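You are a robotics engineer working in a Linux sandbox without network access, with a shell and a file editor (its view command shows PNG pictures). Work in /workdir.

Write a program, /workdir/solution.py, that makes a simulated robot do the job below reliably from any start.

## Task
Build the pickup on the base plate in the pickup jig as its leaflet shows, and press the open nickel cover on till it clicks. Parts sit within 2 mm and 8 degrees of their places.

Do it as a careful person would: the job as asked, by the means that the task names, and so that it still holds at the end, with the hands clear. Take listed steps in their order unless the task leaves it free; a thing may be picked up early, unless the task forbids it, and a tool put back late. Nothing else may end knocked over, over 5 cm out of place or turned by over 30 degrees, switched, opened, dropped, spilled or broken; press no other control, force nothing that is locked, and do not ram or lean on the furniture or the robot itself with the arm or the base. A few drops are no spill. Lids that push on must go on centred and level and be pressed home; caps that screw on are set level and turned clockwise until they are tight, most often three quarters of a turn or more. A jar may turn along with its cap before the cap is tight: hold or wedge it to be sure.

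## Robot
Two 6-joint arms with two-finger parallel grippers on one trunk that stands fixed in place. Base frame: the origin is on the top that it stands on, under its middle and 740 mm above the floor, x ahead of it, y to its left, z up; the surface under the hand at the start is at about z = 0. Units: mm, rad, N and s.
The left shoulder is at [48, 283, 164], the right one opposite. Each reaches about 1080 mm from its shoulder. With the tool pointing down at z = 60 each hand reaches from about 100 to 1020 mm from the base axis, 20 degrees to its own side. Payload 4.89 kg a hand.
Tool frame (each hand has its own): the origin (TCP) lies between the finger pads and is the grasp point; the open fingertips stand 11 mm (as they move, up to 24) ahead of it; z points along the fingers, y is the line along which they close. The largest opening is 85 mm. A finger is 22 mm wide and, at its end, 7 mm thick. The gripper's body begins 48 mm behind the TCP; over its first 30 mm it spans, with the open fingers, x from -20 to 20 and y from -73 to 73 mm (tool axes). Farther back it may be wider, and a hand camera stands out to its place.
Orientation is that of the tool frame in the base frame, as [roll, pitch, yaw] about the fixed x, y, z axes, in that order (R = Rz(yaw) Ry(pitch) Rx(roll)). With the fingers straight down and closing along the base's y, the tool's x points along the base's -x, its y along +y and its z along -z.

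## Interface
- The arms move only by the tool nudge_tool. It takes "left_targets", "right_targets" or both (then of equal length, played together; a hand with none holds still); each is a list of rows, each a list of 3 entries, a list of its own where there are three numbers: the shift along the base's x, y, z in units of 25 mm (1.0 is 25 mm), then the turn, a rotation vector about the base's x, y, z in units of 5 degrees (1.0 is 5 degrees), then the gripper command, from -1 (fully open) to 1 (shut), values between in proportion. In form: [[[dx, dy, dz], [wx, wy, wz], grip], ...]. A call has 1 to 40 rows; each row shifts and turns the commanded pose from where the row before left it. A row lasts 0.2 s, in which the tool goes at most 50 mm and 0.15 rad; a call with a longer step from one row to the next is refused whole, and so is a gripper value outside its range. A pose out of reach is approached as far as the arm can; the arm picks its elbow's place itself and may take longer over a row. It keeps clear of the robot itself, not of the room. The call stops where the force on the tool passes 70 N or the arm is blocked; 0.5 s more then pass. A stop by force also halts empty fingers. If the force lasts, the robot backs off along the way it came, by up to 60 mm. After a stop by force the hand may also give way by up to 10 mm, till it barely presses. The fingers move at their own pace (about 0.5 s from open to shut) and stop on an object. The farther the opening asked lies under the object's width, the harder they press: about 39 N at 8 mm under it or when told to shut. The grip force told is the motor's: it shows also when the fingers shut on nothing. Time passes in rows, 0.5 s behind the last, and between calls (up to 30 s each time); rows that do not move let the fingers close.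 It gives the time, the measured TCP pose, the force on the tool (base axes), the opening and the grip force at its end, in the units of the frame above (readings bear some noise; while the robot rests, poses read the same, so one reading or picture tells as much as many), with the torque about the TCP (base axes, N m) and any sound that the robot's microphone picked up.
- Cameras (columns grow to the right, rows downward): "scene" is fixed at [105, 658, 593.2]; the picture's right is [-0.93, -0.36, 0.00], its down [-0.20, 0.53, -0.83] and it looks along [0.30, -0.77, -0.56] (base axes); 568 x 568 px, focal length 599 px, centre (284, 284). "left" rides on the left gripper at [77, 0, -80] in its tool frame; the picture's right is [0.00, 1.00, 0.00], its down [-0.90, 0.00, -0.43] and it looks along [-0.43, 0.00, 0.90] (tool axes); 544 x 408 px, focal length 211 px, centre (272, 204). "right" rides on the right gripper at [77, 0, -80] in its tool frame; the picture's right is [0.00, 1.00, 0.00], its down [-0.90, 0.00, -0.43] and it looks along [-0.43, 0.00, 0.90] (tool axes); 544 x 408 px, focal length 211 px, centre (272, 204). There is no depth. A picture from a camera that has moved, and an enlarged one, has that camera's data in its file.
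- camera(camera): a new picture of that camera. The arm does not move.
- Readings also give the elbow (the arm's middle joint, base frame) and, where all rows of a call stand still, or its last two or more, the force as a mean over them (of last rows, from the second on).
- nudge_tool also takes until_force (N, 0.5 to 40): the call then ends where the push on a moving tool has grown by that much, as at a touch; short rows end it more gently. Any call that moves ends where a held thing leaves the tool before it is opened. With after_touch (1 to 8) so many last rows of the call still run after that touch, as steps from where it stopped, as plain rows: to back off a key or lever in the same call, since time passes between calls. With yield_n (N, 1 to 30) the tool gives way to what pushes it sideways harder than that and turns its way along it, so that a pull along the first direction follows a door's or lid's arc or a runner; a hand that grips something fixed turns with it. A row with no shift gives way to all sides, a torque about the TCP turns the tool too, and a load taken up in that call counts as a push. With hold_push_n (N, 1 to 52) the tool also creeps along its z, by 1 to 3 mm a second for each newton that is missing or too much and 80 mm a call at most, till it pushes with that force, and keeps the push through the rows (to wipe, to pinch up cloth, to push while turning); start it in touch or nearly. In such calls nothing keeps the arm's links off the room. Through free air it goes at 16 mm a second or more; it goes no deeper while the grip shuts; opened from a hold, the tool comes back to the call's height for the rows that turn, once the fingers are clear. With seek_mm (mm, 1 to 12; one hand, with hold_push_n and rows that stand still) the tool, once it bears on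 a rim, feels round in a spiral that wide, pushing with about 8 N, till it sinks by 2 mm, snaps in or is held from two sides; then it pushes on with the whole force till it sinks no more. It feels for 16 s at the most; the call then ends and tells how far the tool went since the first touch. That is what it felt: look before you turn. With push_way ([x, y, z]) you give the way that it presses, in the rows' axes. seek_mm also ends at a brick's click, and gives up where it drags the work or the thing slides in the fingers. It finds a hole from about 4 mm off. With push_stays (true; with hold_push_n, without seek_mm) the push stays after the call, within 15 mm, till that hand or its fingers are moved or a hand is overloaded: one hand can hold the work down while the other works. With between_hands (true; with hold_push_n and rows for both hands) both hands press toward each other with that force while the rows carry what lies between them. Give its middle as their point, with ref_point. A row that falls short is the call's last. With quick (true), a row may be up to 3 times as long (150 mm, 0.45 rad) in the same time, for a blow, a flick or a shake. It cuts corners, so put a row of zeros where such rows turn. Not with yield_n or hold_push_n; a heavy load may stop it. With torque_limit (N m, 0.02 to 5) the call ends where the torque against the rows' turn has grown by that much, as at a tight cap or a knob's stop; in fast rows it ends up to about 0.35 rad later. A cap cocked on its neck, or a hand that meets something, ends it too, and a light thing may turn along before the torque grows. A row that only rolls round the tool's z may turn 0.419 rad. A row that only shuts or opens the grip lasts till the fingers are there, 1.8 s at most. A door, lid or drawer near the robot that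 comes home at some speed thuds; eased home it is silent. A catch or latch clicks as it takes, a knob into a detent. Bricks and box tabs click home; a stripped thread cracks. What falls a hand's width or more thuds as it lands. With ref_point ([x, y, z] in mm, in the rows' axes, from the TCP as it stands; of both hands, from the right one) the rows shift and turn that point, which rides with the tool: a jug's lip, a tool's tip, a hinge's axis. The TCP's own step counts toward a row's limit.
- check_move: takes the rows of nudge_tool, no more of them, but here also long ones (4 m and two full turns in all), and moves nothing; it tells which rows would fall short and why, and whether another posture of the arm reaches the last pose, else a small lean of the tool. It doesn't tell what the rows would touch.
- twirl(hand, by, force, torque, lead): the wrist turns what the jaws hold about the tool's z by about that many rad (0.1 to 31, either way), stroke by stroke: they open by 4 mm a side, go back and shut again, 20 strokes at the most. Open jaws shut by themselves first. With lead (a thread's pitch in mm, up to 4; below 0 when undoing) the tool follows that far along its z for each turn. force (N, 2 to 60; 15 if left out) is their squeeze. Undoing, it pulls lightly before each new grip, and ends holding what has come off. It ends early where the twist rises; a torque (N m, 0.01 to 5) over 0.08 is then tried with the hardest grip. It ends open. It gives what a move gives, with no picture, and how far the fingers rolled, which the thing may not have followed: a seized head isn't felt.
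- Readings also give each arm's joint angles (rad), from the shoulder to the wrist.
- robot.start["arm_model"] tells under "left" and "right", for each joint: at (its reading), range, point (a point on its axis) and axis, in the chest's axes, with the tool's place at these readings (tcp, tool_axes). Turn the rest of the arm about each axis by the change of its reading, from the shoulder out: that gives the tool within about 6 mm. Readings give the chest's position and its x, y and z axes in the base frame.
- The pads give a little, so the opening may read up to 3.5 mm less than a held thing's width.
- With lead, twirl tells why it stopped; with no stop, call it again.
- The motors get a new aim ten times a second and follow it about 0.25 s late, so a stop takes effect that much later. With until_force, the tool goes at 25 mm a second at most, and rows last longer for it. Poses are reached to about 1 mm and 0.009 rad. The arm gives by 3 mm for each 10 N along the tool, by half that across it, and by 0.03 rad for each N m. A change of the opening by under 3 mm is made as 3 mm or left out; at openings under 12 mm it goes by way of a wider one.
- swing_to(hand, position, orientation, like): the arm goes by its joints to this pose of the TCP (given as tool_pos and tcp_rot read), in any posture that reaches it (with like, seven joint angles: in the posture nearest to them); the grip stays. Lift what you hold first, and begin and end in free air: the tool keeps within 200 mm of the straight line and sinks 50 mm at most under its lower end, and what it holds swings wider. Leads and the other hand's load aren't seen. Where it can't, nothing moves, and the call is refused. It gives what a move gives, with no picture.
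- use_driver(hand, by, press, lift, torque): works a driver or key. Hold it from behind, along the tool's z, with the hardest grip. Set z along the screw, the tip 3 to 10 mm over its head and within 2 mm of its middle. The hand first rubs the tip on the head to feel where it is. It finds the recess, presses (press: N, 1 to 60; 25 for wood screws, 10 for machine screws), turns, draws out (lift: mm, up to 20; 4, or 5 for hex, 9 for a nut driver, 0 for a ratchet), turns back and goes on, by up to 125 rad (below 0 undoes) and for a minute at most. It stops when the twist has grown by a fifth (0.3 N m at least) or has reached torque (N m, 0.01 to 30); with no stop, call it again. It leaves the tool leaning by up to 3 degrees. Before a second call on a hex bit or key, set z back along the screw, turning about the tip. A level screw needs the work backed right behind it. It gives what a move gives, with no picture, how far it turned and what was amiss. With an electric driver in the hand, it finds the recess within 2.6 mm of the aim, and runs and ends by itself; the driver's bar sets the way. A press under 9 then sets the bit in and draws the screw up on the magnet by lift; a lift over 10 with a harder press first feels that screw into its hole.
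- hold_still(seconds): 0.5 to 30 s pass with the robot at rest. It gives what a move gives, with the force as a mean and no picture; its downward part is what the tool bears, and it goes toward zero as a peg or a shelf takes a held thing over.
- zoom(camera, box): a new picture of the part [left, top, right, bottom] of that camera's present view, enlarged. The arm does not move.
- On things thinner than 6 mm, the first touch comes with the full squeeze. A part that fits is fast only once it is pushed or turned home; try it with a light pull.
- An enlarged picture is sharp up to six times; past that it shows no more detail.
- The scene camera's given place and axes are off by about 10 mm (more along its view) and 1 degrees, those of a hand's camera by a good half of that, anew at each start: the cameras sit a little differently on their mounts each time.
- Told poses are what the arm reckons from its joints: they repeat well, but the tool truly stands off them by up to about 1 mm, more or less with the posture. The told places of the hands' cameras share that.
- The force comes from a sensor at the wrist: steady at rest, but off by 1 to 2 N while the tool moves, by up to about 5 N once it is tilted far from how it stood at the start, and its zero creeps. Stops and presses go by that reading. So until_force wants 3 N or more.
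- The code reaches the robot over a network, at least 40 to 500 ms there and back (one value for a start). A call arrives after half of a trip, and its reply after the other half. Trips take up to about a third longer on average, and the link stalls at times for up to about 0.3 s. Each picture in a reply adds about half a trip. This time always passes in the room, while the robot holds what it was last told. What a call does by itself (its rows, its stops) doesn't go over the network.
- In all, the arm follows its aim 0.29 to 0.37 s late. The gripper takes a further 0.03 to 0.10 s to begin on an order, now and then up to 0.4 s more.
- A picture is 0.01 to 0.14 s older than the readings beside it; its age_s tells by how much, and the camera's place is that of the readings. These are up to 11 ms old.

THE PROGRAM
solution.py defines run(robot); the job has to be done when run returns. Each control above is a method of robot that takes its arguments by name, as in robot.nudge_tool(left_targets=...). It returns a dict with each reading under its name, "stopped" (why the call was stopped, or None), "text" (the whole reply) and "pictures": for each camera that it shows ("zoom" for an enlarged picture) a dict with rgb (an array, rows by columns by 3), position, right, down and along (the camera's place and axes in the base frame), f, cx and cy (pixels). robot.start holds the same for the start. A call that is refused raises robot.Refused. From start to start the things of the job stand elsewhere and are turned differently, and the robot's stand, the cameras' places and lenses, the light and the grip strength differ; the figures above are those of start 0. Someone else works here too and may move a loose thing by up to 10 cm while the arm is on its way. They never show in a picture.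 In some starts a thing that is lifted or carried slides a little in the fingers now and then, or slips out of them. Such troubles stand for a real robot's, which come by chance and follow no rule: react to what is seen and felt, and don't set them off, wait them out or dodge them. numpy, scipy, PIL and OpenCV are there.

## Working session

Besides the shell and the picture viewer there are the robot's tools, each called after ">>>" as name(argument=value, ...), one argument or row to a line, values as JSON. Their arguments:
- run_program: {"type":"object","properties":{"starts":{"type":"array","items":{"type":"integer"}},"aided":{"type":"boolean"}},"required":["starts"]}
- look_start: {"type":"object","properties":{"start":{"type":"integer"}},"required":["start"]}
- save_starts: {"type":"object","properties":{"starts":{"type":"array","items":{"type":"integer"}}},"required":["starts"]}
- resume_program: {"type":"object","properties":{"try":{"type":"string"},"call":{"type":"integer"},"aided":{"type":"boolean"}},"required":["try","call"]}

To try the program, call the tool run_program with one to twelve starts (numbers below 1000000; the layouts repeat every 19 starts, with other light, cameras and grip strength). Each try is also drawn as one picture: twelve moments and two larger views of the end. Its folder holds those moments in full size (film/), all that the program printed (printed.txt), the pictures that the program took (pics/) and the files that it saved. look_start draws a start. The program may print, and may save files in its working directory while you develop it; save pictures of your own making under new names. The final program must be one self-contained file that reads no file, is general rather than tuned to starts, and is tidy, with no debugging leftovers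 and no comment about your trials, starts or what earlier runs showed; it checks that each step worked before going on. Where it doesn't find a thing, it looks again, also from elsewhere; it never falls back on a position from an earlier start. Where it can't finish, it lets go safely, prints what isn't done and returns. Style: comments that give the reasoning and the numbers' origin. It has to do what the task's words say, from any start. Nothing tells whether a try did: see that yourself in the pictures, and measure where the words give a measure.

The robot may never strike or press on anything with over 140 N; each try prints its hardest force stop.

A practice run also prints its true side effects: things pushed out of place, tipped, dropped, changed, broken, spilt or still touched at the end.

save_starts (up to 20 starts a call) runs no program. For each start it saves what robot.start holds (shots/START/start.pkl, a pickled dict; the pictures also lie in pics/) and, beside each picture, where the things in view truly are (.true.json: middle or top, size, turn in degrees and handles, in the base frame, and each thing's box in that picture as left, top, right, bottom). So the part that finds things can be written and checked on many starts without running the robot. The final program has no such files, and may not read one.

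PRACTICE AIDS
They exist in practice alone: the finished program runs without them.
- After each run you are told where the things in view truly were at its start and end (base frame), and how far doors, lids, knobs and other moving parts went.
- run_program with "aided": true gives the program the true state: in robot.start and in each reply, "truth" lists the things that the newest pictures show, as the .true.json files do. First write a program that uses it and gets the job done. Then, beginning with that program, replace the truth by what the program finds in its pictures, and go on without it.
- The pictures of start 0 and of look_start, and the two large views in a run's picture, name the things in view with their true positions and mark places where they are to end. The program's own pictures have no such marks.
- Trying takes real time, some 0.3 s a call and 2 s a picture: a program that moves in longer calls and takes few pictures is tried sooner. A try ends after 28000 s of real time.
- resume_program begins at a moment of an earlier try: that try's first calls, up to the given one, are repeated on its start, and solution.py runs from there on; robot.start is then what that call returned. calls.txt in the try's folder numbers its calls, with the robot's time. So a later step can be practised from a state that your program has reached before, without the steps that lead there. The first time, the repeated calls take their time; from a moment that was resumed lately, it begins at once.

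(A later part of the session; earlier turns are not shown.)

```bash
cd /workdir && cat dev/job.py
```

```text
# ---------------------------------------------------------------------------------------------------------------------
# The parts and their order

# height: of the part's frame over what it lies on. depth: how far under its top the fingertips go; on the 4 mm bars
# that is a little more than their height, because the tips' corners are rounded.
Size = namedtuple("Size", "half_width half_length height depth")
SIZES = {
    "magnet": Size(6.25, 31.0, 4.0, 4.4),
    "spacer": Size(4.0, 27.0, 4.0, 4.4),
    "black coil": Size(8.87, 34.0, 11.0, 8.8),
    "cream coil": Size(8.87, 34.0, 11.0, 8.8),
    "cover": Size(20.67, 36.5, 17.1, 12.0),
    "slug": Size(2.44, 2.44, 14.0, 5.0),
    "tumbled slug": Size(2.44, 7.0, 2.44, 5.4),
    "tipped magnet": Size(2.0, 31.0, 12.5, 8.0),
    "tipped spacer": Size(2.0, 27.0, 8.0, 7.0),
    "tipped coil": Size(5.5, 34.0, 17.7, 14.0),
    "tipped cover": Size(8.55, 36.5, 41.3, 18.0),
    "overturned coil": Size(8.87, 34.0, 11.0, 8.8),
    "overturned cover": Size(20.67, 36.5, 17.1, 12.0),
}
# What to look for when a part is not found upright.
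FALLEN = {
    "magnet": ("tipped magnet",),
    "spacer": ("tipped spacer",),
    "black coil": ("tipped coil", "overturned coil"),
    "cream coil": ("tipped coil", "overturned coil"),
    "cover": ("overturned cover", "tipped cover"),
    "slug": ("tumbled slug",),
}
# Bare outlines, which stray edges bear out more easily than other shapes; more is asked of them.
PLAIN = ("tipped magnet", "tipped spacer", "tipped cover", "overturned coil")

# place: in the frame of the base plate, whose x points to the lead; for slugs in that of the cream coil.
# entry: how far over its place the part first can meet something (a pin's tip, a hole's rim, a coil's flange).
# hides: the steps that cannot be checked or set right once this part is on.
Step = namedtuple("Step", "kind place entry hides")
MAGNET = Step("magnet", (0, 0, 4), 3, ())
SPACERS = (Step("spacer", (-12.6, 0, 4), 11, (MAGNET,)), Step("spacer", (12.6, 0, 4), 11, ()))
LOOSE = (MAGNET, *SPACERS)  # nothing guides these into their places
BLACK_COIL = Step("black coil", (9, 0, 15), 7, LOOSE)
CREAM_COIL = Step("cream coil", (-9, 0, 15), 7, SPACERS[:1])
SLUGS = tuple(Step("slug", (0, v, 3), 11, ()) for v in POLES.tolist())
COVER = Step("cover", (0, 0, 18.5), 17, SLUGS)
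STEPS = (*LOOSE, BLACK_COIL, CREAM_COIL, *SLUGS, COVER)

PLATE_TOP = 26.0  # over the bench, with the plate in the jig
BOARD_TOP = 10.0  # the jig's board
RACK_TOP = 14.0  # the rack on which magnet and spacers are laid out
# The told pose and the camera's mount may each be off by 1 mm, and both errors turn with the wrist. So after half a
# turn a thing shows up to 4 mm elsewhere; with the plate's play in the jig, that is how far round it is looked for.
STRAY = 5.5
TRAVEL = 95.0  # at this height of the TCP a held part clears the finished pickup (44 mm) by about 20 mm

# Yaw, pitch and roll of the tool, then the TCP's distance beyond and back from the plate's middle. Turns about all
# three axes and two distances are what tells an error of the camera's place from one of its direction.
CALIBRATION_POSES = ((0, 0, 0, 0, 130), (0, 0, 0, 70, 55), (0, 0, 0, 0, 55), (0, -25, 0, 0, 60), (0, 0, 22, 20, 60),
                     (0, 0, -22, 20, 60), (-90, 0, 0, 20, 55), (90, 0, 0, 20, 55), (180, 0, 0, 20, 55))
# Each new survey of the bench looks from elsewhere, so that glare and shade move; the last two also reach further out.
SURVEY_SHIFTS = ((0, 0, 0), (-30, 50, 0), (-50, -50, 0), (-80, 120, 0), (-80, -120, 0))
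# A fallen part may lean on the jig's board or walls: with an end (up to 0.5 rad) or, a wide one, with a side (0.6).
SLANTS = tuple((0.12 * k, 0, 0) for k in range(-4, 5))
ROLLS = tuple((0, 0.2 * k, 0) for k in (-3, -2, -1, 1, 2, 3))
# The chamfers catch a part from about 0.8 mm off. One that missed twice is aimed about that far to each side in turn.
AIMS = ((0, 0, 0), (0, 0, 0), (0.7, 0, 0), (-0.7, 0, 0), (0, 0.7, 0), (0, -0.7, 0))

# A part as found, with the picture from above; flat tells that it lies level on the bench, jig or rack.
Sighting = namedtuple("Sighting", "kind pose view flat")


def turns_near(axes, span, step):
    return [about_z(a) @ axes for a in np.arange(-span, span + 0.01, step)]


def turns_of(kind, yaw=0.0, span=88, step=4):
    """The turns to search. Half a turn changes no part; a tumbled slug may also lean on something by about 45 deg."""
    if kind == "tumbled slug":
        leans = [about_z(yaw) @ turn([tilt, 0, 0]) for tilt in (-0.8, 0, 0.8)]
        return [axes for lean in leans for axes in turns_near(lean, span, 2 * step)]
    return [np.eye(3)] if kind == "slug" else turns_near(about_z(yaw), span, step)


def top_over_frame(kind, part):
    """A tumbled slug's frame lies in its middle; that of all else in its top."""
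    return np.abs(part.axes[2, 1:]) @ [7, 2.44] if kind == "tumbled slug" else 0.0


class Grip:
    """A way to take a part.

    twist: the tool's yaw against the part; at 0 the fingers close on its ends, at 90 on its sides.
    offset: how far from the pads' middle, toward the camera, the part comes to lie.
    doubt: by how much the part's height may be off.
    usual: the part can be built in from this grip. After any other it is first set down in the open.
    along: how far from its middle, toward an end, a long part is taken by its sides.
    """

    def __init__(self, kind, twist, pitch, offset, depth, doubt=0.0, usual=False, along=0.0):
        self.kind, self.twist, self.pitch, self.offset = kind, twist, pitch, offset
        self.depth, self.doubt, self.usual, self.along = depth, doubt, usual, along
        self.width = 2 * (SIZES[kind].half_width if twist % 180 else SIZES[kind].half_length)
        self.opening = min(85, self.width + 9)

    def pose(self, part):
        """The tool's pose, reckoned from the lower corner of the 22 mm wide fingertips."""
        edge = 11 if self.pitch > 0 else -11
        corner = self.frame(part).at(edge, 0, self.depth - top_over_frame(self.kind, part))
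        axes = tool_axes(yaw_of(part.axes) + self.twist, self.pitch)
        return corner - axes @ [edge, 0, fingertip(self.width - 1)], axes

    def frame(self, part):
        """The middle between the fingers, at the height of the part's top, with the axes of the upright tool."""
        axes = tool_axes(yaw_of(part.axes) + self.twist)
        return Pose(part.at(0, self.along, 0) - self.offset * axes[:, 0], axes)

    def feet(self, part):
        """Points all over the ground under the open fingers, which are 12 mm thick a little above their tips."""
        u, v = np.meshgrid(np.arange(-13.0, 13.1, 0.5), np.arange(-1.0, 12.1, 0.5) + self.opening / 2)
        frame = self.frame(part)
        return frame.pos[:2] + np.vstack([np.c_[u.ravel(), s * v.ravel()] for s in (-1, 1)]) @ frame.axes[:2, :2].T

    def meets(self, part, pins):
        """Whether the 22 x 7 mm fingers would meet one of these pins (1.2 mm in radius) as they come down or close."""
        frame = self.frame(part)
        u, v, _ = np.abs((pins - frame.pos) @ frame.axes).T
        return np.any((u < 12.2) & (v > self.width / 2 - 1.2) & (v < self.opening / 2 + 8.2))


# ---------------------------------------------------------------------------------------------------------------------
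# The job. A score is the share of a shape's edges that a picture bears out: about 0.7 or more where the thing is
# there, and 0.4 or less on a bare seat or bench. The thresholds lie between.

class Job:
    def __init__(self, robot):
        self.hands = [Hand(robot, side) for side in ("left", "right")]
        self.hand = None  # the one that works
        self.plate = self.coil = None  # the poses of the base plate and, once it is on, the cream coil
        self.held = None  # the held part's pose in the tool frame
        self.bench = self.wood = None  # the bench's height and colour
        self.last_seen = None  # where the hand last had, or expected, the part in work
        self.missed = []  # kind, place and the tool's yaw, for things that could not be taken when the hand came
        self.trodden = []  # the ground under the fingers in each grasp that has failed since the last good one
        self.yard = None  # the spot and yaw at which fallen parts are turned over
        self.to_do, self.insertions = list(STEPS), Counter()
        self.tiles, self.guesses, self.surveys = [], {}, 0  # the pictures of the bench, and what they suggest

    # Setting up

    def set_up(self):
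        """Picks the arm that has the jig nearest the middle of its reach (270 to 915 mm), and calibrates it."""
        self.plate = self.find_jig()
        self.hand, idle = sorted(self.hands, key=lambda hand: abs(flat_distance(self.plate.pos, hand.base) - 580)
                                 + 40 * (hand.side == "right"))
        side = np.sign(idle.base[1])
        if not idle.move([-190, side * 850, 400], tool_axes(side * 90)):  # swung back, its elbow is out of the way too
            raise Stuck("the idle arm did not get out of the way")
        if not any(self.calibrate() and self.tie_to_fingers() for _ in range(3)):
            raise Stuck("the hand camera could not be calibrated")
        self.bench = self.plate.pos[2] - PLATE_TOP

    def find_jig(self):
        """Looks with both hands, from up to three places. The plate's red lead confirms the jig and tells its turn."""
        for x, y in ((330, 200), (400, 480), (450, 120)):
            seen = []
            for hand in self.hands:
                hand.move(hand.keep_off(np.array([x, np.sign(hand.base[1]) * y, 400]), 330), DOWN)
            for hand in self.hands:
                found = match([hand.picture()], "jig", [400, hand.pos[1], PLATE_TOP], [260, 480], turns_of("jig"), 2, 2)
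                seen += [(guess, hand) for guess in found]
            for guess, hand in sorted(seen, key=lambda item: -item[0].score):
                view = hand.look(guess.pos, 345)
                jig = match([view], "jig", guess.pos, 30, turns_near(guess.axes, 6, 2), 1.0)[0]
                for half_turn in (0, 180):
                    jig.axes = jig.axes @ about_z(half_turn)
                    # The lead leaves the plate at one corner, and covers about a quarter of this patch.
                    lead = colours(view, [jig.at(u, v, -5) for u in range(22, 36) for v in range(-66, -36, 2)])
                    if jig.score > 0.55 and np.mean(lead[:, 0] > 2 * lead[:, 1]) > 0.1:
                        return jig
        raise Stuck("the pickup jig was not found")

    def calibrate(self):
        """Finds the camera's mount and the plate's pose together, as those that explain views from all round."""
        hand = self.hand
        hand.open_to(85)
        hand.overlook(self.plate.pos, [*self.plate.pos[:2], 340])
        view = hand.look(self.plate.pos, 345)
        start = match([view], "jig", self.plate.pos, 45, turns_near(self.plate.axes, 4, 1), 1.0)[0]
        corners = outline(20.58, 36.38, 0.4, (2, 2, 0))
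        # The unknowns: the mount's shift and turn (spread as the robot's description gives it), the plate's shift, yaw.
        spread = np.array([5, 5, 5, 0.015, 0.015, 0.015, 20, 20, 5, 0.05])
        views, sightings, x = [], [], np.zeros(10)

        def plate(x):
            return start.pos + x[6:9], turn(UP * x[9]) @ start.axes

        def misses(x):
            shape = placed(corners, *plate(x))[:, :3]
            for view in views:
                view.set_mount(x[:6])
            pixels = [(view.project(shape) - sighting).ravel() for view, sighting in zip(views, sightings)]
            return np.r_[np.concatenate(pixels) / 3, x / spread]  # a coarse match is good to about 3 pixels

        def model(dx, view):
            view.set_mount((x + dx)[:6])
            pos, axes = plate(x + dx)
            return placed(plate_edges(axes.T @ (view.eye - pos)), pos, axes)

        # Each view's coarse match improves the estimate with which the next one is aimed.
        for yaw, pitch, roll, beyond, back in CALIBRATION_POSES:
            pos, axes = plate(x)
            tool = tool_axes(yaw, pitch, roll)
            station = pos + about_z(yaw) @ [beyond, 0, 0] - back * tool[:, 2]
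            if abs(wrap(yaw - hand.heading(pos))) > 160 or not self.go(station, tool):  # the last joint ends at 165
                continue
            view = hand.look(pos, 130)
            found = best(match([view], "plate", pos + UP * dz, 24, turns_near(axes, 2, 1), 0.4)[0]
                         for dz in range(-9, 10, 3))
            if found.score > 0.45:
                views.append(view)
                sightings.append(view.project(placed(corners, found.pos, found.axes)[:, :3]))
                x = least_squares(misses, x, loss="soft_l1", x_scale=spread).x
                hand.mount = x[:6]
        if len(views) < 6:
            return False
        dx, score = adjust(model, spread, views, (5, 3, 2, 2))
        hand.mount, self.plate = (x + dx)[:6], Pose(*plate(x + dx), score)
        return score > 0.55

    def tie_to_fingers(self):
        """The told tool pose is off by up to 1 mm, so the mount is shifted until the fingers show where they belong."""
        hand = self.hand
        self.travel(self.plate.pos + [20, 0, 0], DOWN)
        hand.open_to(20)
        axes = hand.axes @ np.diag([1.0, -1.0, -1.0])
        tips = Pose(hand.pos + hand.axes[:, 2] * fingertip(hand.width), axes)
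        view = hand.look(tips.at(11, 0, 18), 80)
        seen = best(fit([view], "fingers", Pose(tips.at(x, y, 0), axes), [1, 1, 0, 0, 0, 0], (8, 5, 3))
                    for x in np.arange(-3.6, 4, 1.2) for y in np.arange(-3.6, 4, 1.2))
        if seen.score < 0.4:
            return False
        hand.mount[:3] -= (seen.pos - tips.pos) @ hand.axes @ CAMERA_AXES
        self.plate.pos -= seen.pos - tips.pos
        return True

    # Moving about

    def go(self, pos, axes):
        return self.hand.reaches((pos, axes)) and self.hand.move(pos, axes)

    def rise(self):
        if self.hand.pos[2] < TRAVEL - 10:
            self.hand.move([*self.hand.aim[:2], TRAVEL], step=15)

    def travel(self, pos, axes):
        self.rise()
        return self.go(np.r_[pos[:2], TRAVEL], axes)

    def can_reach(self, pos, axes):
        return self.hand.reaches((np.r_[pos[:2], TRAVEL], axes), (pos, axes))

    def lower(self, pos, force=4.0, step=4.0):
        """Goes down until the tool touches (under 3 N the sensor is not sure), and tells how much height was left."""
        self.hand.move(pos, step=step, until_force=force)
        return self.hand.pos[2] - pos[2]

    # Finding parts

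    def overlook(self, point, eye, span):
        """A picture of point from eye; but the hand stays short of the leaflet, which stands 210 mm beyond the jig."""
        self.rise()
        self.hand.overlook(point, np.minimum(eye, [self.plate.pos[0] + 130, np.inf, np.inf]))
        return self.hand.look(point, span)

    def tile(self, point, share):
< truncated lines 277-598 >
...):
        """Lowers the held part over the spot until it or the fingers touch, and lets go."""
        lowest = max(-(axes @ [edge, 0, fingertip(self.hand.width)])[2] for edge in (-11, 11))
        pos = spot + UP * lowest
        self.travel(pos, axes)
        if self.lower(pos + UP * 20) < 1.5:
            self.lower(pos - UP * 2, 3.0, 0.8)
        self.release(margin)

    def park(self, pitch):
        """Sets the held part down in the open, from where it can be taken afresh."""
        for spot, yaw in self.free_spots(0)[:20]:
            axes = tool_axes(yaw, pitch)
            if self.can_reach(spot + UP * 20, axes):
                return self.set_down(spot, axes)
        raise Stuck("there is no free spot on the bench")

    def turn_over(self, seen):
        """One move toward setting a fallen part upright: into the yard, or, if it lies there, over by a quarter turn.

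        For that it is taken at a pitch of -65 and put at +21. Any steeper, the gripper's body would meet the bench;
        the 4 degrees that are missing the part settles by itself. The leaning hand needs a free lane of 170 mm.
        """
        kind, part = seen.kind, seen.pose
        across = 90 * (kind == "tumbled slug")  # a slug is stood on its end, other parts are rolled about their length
        if self.yard:
            spot, yaw = self.yard
            twist = yaw - yaw_of(part.axes)
            if seen.flat and flat_distance(part.pos, spot) < 30 and abs(wrap(twist - across, 180)) < 20:
                # The part is to stick out beyond the pads, so that it is what lands on the bench.
                offset, depth = (-9.3, 5.4) if across else (-14.0, SIZES[kind].height + 0.5)
                if self.grasp(Grip(kind, 90 * round(twist / 90), -65, offset, depth), part):
                    return self.set_down(spot, tool_axes(yaw, 21))
        self.survey()
        self.yard = next(((spot, yaw) for spot, yaw in self.free_spots(170)[:40]
                          if self.can_reach(spot + UP * 18, tool_axes(yaw, -65))), None)
        if not self.yard:
            raise Stuck("there is no room on the bench to set the %s upright" % kind)
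        spot, yaw = self.yard
        grip = self.take(seen, 0.0)
        self.set_down(spot, tool_axes(yaw + wrap(across + grip.twist, 180), grip.pitch), 4.0 if across else 8.0)

    # Building

    def seat(self, step):
        base = self.coil if step in SLUGS else self.plate
        return Pose(base.at(*step.place), base.axes, base.score)

    def sight(self):
        """A picture of the pickup, in which what takes the next part is measured anew.

        The plate has about 1 mm of play in the jig and the coils 0.4 mm on their pins, so each part can shift them.
        What does not show keeps its pose with a score of 0, and nothing is built on it until it shows again.
        """
        view = self.hand.look(self.plate.at(0, 0, 8), 105)

        def anew(shape, pose, half):
            return self.measure(shape, pose, half, 0.5, view) or Pose(pose.pos, pose.axes)

        to_come = self.to_do[0 if self.held else 1:]  # with empty fingers the step in work may be on already
        if CREAM_COIL in to_come:
            self.plate = anew("plate" if BLACK_COIL in to_come else "plate's free half", self.plate, STRAY)
        elif self.coil and to_come:
            self.coil = anew("cream coil", self.coil, 2.5)
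            if to_come == [COVER]:  # the cover has to pass over both coils
                cream, black = self.coil, anew("black coil", self.seat(BLACK_COIL), 2.5)
                self.plate = Pose((black.pos + cream.pos) / 2 - UP * BLACK_COIL.place[2],
                                  turn(turn_vector(black.axes @ cream.axes.T) / 2) @ cream.axes,
                                  min(black.score, cream.score))
        return view

    def inspect(self):
        """Looks at the pickup with the fingers 30 mm beyond it, so that they do not hide it from the camera."""
        axes = tool_axes(wrap(yaw_of(self.plate.axes), 180))
        self.travel(self.plate.pos - 30 * axes[:, 0], axes)
        return self.sight()

    def seated(self, step, view, slack=0.0):
        """Whether the part shows in its place, well within the task's 2 mm and 8 degrees.

        The camera looks on at a slant, so a part that stands too high shows shifted as well.
        """
        target = self.seat(step)
        if step in SLUGS:  # an empty hole has much the same outline, but the colour of the bobbin
            part = self.measure("slug top", target, 2.5, 0.5, view)
            if not part or flat_distance(part.pos, target.pos) > 1.4 + slack:
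                return False
            top = colour(view, arc(part.pos, 0.8, 8)[:, :3])
            bobbin = colour(view, [target.at(u, v, -3) for u in (-5.5, 5.5) for v in (-2, 0, 2)])
            return blueness(top) > 1.13 * blueness(bobbin)
        if step in LOOSE:  # they can still shift once they are hidden, so three tries are spent on half the tolerance
            limit = 1.0 if self.insertions[step] < 3 else 1.4
        else:  # coils and cover cannot be off by much, but may have shifted the plate with them
            limit = 3.0 if step == COVER else 2.0
        least = 0.75 if step == COVER else 0.6  # the plate and the coils alone bear out half of the cover's edges
        part = self.measure(step.kind, target, max(2.5, limit + 0.5), least, view)
        return bool(part and flat_distance(part.pos, target.pos) < limit + slack
                    and abs(wrap(yaw_of(part.axes) - yaw_of(target.axes))) < 3)

    def askew(self, step, view):
        """The step's bar, where it was put in but lies a little off its seat; it is then taken up from there."""
        if step in LOOSE and self.insertions[step]:
            part = self.measure(step.kind, self.seat(step), 4.0, 0.7, view)
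            return part and Sighting(step.kind, part, view, True)
        return None

    def check_hold(self, kind):
        """Measures the part in the fingers. False where it has slid or turned too far to be built in from this grip."""
        hand, small = self.hand, kind == "slug"
        part = Pose(hand.pos + hand.axes @ self.held.pos, hand.axes @ self.held.axes)
        view = hand.look(part.at(0, 0, -5 * small), 40 if small else 105)
        shape = "held slug" if small else kind
        # The search is wide, lest a part that has slid by a rim's width be matched by the wrong edge.
        found = match([view], shape, part.pos, 8, [part.axes], 0.15 if small else 0.3)[0]
        seen = fit([view], shape, found, [1, 1, 0.1, 0, 0, 0] if small else [1, 1, 0.2, 0.01, 0.01, 0.02], (4, 3, 2))
        # A spacer's ends are hidden by the pads, which centre it anyway. They also hide much of a slug.
        inner = Pose((seen.pos - hand.pos) @ hand.axes * [1, kind != "spacer", 1], hand.axes.T @ seen.axes)
        if found.score < (0.35 if small else 0.5) or abs(inner.pos[0] - self.held.pos[0]) > 1.5:
            return False
        self.held = inner
        return True

    def tool_for(self, step):
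        """The tool's pose with the held part in its seat, and the camera on the robot's side where it can be."""
        target = self.seat(step)
        twist = 0 if step in SLUGS else yaw_of(DOWN @ self.held.axes)
        ahead = self.hand.heading(target.pos) if step == MAGNET else 0
        axes = tool_axes(ahead + wrap(yaw_of(target.axes) - twist - ahead, 180))
        return target.pos - axes @ self.held.pos, axes

    def line_up(self, step):
        """Brings the part's lower end over its seat.

        Shifts come in steps of about 1 mm; the rest is made up by tilting, whose steps move that end by 0.3 mm.
        """
        hand, height = self.hand, SIZES[step.kind].height
        tip = self.held.at(0, 0, -height)
        aim = self.seat(step).at(0, 0, -height) + AIMS[0 if step in LOOSE else self.insertions[step] % len(AIMS)]
        self.insertions[step] += 1
        for _ in range(3):
            miss = (aim - hand.pos - hand.axes @ tip) * [1, 1, 0]
            if np.linalg.norm(miss) < 0.25:
                break
            if np.linalg.norm(miss) > 0.7:
                hand.move(hand.aim + 0.7 * miss)
            else:
                hand.move(hand.aim, turn(np.cross(miss, UP) / max(tip[2], 30)) @ hand.aim_axes)

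    def insert(self, kind, z):
        """Lowers the part with a light push, and tells whether it went in rather than landing on a pin or a rim."""
        xy = self.hand.aim[:2]
        if kind == "slug":  # 3.6 mm into its hole the fingertips are about to meet the coil; it slides home from there
            return self.lower([*xy, z + 7.4], 5, 0.6) < 1.4
        # In its last 2 mm the cover centres itself on the plate. Held fast, it would instead jerk the plate from under
        # the loose spacers, so it is let go 4 mm short and slides the rest of the way.
        if kind == "cover":
            return self.lower([*xy, z + 4], 5, 0.7) < 2.5
        # Aiming 2.5 mm too low makes up for the arm's give. A part that missed is left at least 7 mm high.
        return self.lower([*xy, z - 2.5], 8 if "coil" in kind else 6, 0.7) - 2.5 < 2.8

    def put(self, step):
        """Builds the held part in and lets go. False, still holding it, where that cannot be done from this grip."""
        hand = self.hand
        pos, axes = self.tool_for(step)
        beyond = 60 if step == MAGNET else 30  # that far past its seat, the held part does not hide it
        self.travel(pos - beyond * axes[:, 0], axes)
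        if not self.check_hold(step.kind):
            return False
        if step.hides:
            view = self.sight()
            # Between the spacers the magnet is out of the fingers' reach, so there it is given all of the tolerance.
            disturbed = [other for other in step.hides
                         if not self.seated(other, view, 1.0 if (other, step) == (MAGNET, BLACK_COIL) else 0.5)]
            if disturbed:
                self.to_do[:0] = disturbed
                return False
        for _ in range(4):
            # Part and seat are measured from one pose close to the last, so that the errors of both cancel.
            pos, axes = self.tool_for(step)
            hand.move(pos - beyond * axes[:, 0] + UP * (step.entry + 16), axes, step=15)
            if not self.check_hold(step.kind):
                return False
            self.sight()
            if not self.seat(step).score:
                return False
            pos, axes = self.tool_for(step)
            hand.move(pos + UP * (step.entry + 8), axes, step=15)
            hand.move(pos + UP * (step.entry + 2), step=3)
            self.line_up(step)
            if self.insert(step.kind, pos[2]):
                self.release(5.5 if step.kind == "spacer" else 8.0)  # the jig's walls stand close to a spacer's ends
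                return True
            hand.move([*hand.aim[:2], pos[2] + step.entry + 16], step=5)
        return False

    def attempt(self, step, seen):
        """Brings the step's part one move further: upright, into the open, or into its seat."""
        # Near the pads' edge a slug shows to the camera, and the fingers that hold a spacer stay clear of the pins.
        offset = {"slug": 6.0, "spacer": np.copysign(10.0, (self.plate.axes @ step.place)[0])}.get(step.kind, 0.0)
        try:
            if seen.kind != step.kind:
                self.turn_over(seen)
            else:
                grip = self.take(seen, offset)
                if not (grip.usual and self.put(step)):
                    self.park(grip.pitch)
        except Lost:
            self.release()
        self.last_seen = self.hand.pos
        if step != self.to_do[0]:  # an earlier step has to be done again; the part waits where the tiles show room
            self.tiles = []

    def assemble(self):
        """Works through the steps in the leaflet's order. One is done only when a picture shows its part in place."""
        attempts, view = Counter(), None
        while self.to_do:
            step = self.to_do[0]
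            attempts[step] += 1
            if attempts[step] > 16:  # setting an overturned part upright and building it in takes four
                raise Stuck("the %s could not be put in its place" % step.kind)
            self.attempt(step, self.askew(step, view) or self.find(step.kind))
            view = self.inspect()
            while self.to_do and attempts[self.to_do[0]] and self.seated(self.to_do[0], view):
                self.last_seen = None
                if self.to_do.pop(0) == CREAM_COIL:
                    # With the large parts gone from the bench, a new survey shows the slugs that they hid.
                    self.coil, self.tiles = self.seat(CREAM_COIL), []

    def press(self, cover, force):
        """Presses the cover down with a fingertip on either side of its rim, and tells whether the latch was heard.

        A push fit takes up to 24 N, more than the friction of the pads passes on, so it is not pressed in the grip.
        Under that load the fingers give sideways by some mm. So they stand at 30 degrees across the 5 mm wide rim,
        which lets them neither slip off nor drop into the opening.
        """
        hand = self.hand
        hand.open_to(42)  # 3 mm clear of the slugs, which stand as high as the rim
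        touch, ahead = cover.pos + UP * fingertip(hand.width), hand.heading(cover.pos)
        hand.move(touch + UP * 8, tool_axes(ahead + wrap(yaw_of(cover.axes) + 60 - ahead, 180)), step=8)
        self.lower(touch - UP * 19, force, 0.7)  # the arm gives by 3 mm for each 10 N, so the aim lies well under it
        clicked = "snap" in hand.heard or "click" in hand.heard
        for _ in range(2):  # the robot may end the first move as the load leaves the fingers
            hand.move([*hand.aim[:2], touch[2] + 15], step=4)
        return clicked

    def build(self):
        self.set_up()
        for force in (32, 40, 40, 40):
            self.assemble()
            cover = self.measure("cover", self.seat(COVER), 3.5, 0.75, self.inspect())
            if not cover:
                self.to_do = [COVER]
            elif self.press(cover, force):
                return
        raise Stuck("the cover did not click")

    def stand_clear(self):
        """Sets down whatever is still held, and lifts the hand off the work."""
        if self.held:
            try:
                self.park(0)
            except (Lost, Stuck):
                self.hand.loaded = False
                self.lower([*self.hand.aim[:2], self.bench + 25], 3.0)
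                self.release()
        if self.hand:
            self.hand.move([*self.hand.aim[:2], max(self.hand.aim[2], 220)], step=15)


def run(robot):
    job = Job(robot)
    try:
        job.build()
    except (Stuck, robot.Refused) as reason:
        undone = [step.kind for step in job.to_do] + ["the cover's click"]
        print("Stopped: %s. Not done: %s." % (reason, ", ".join(undone)))
    job.stand_clear()
```

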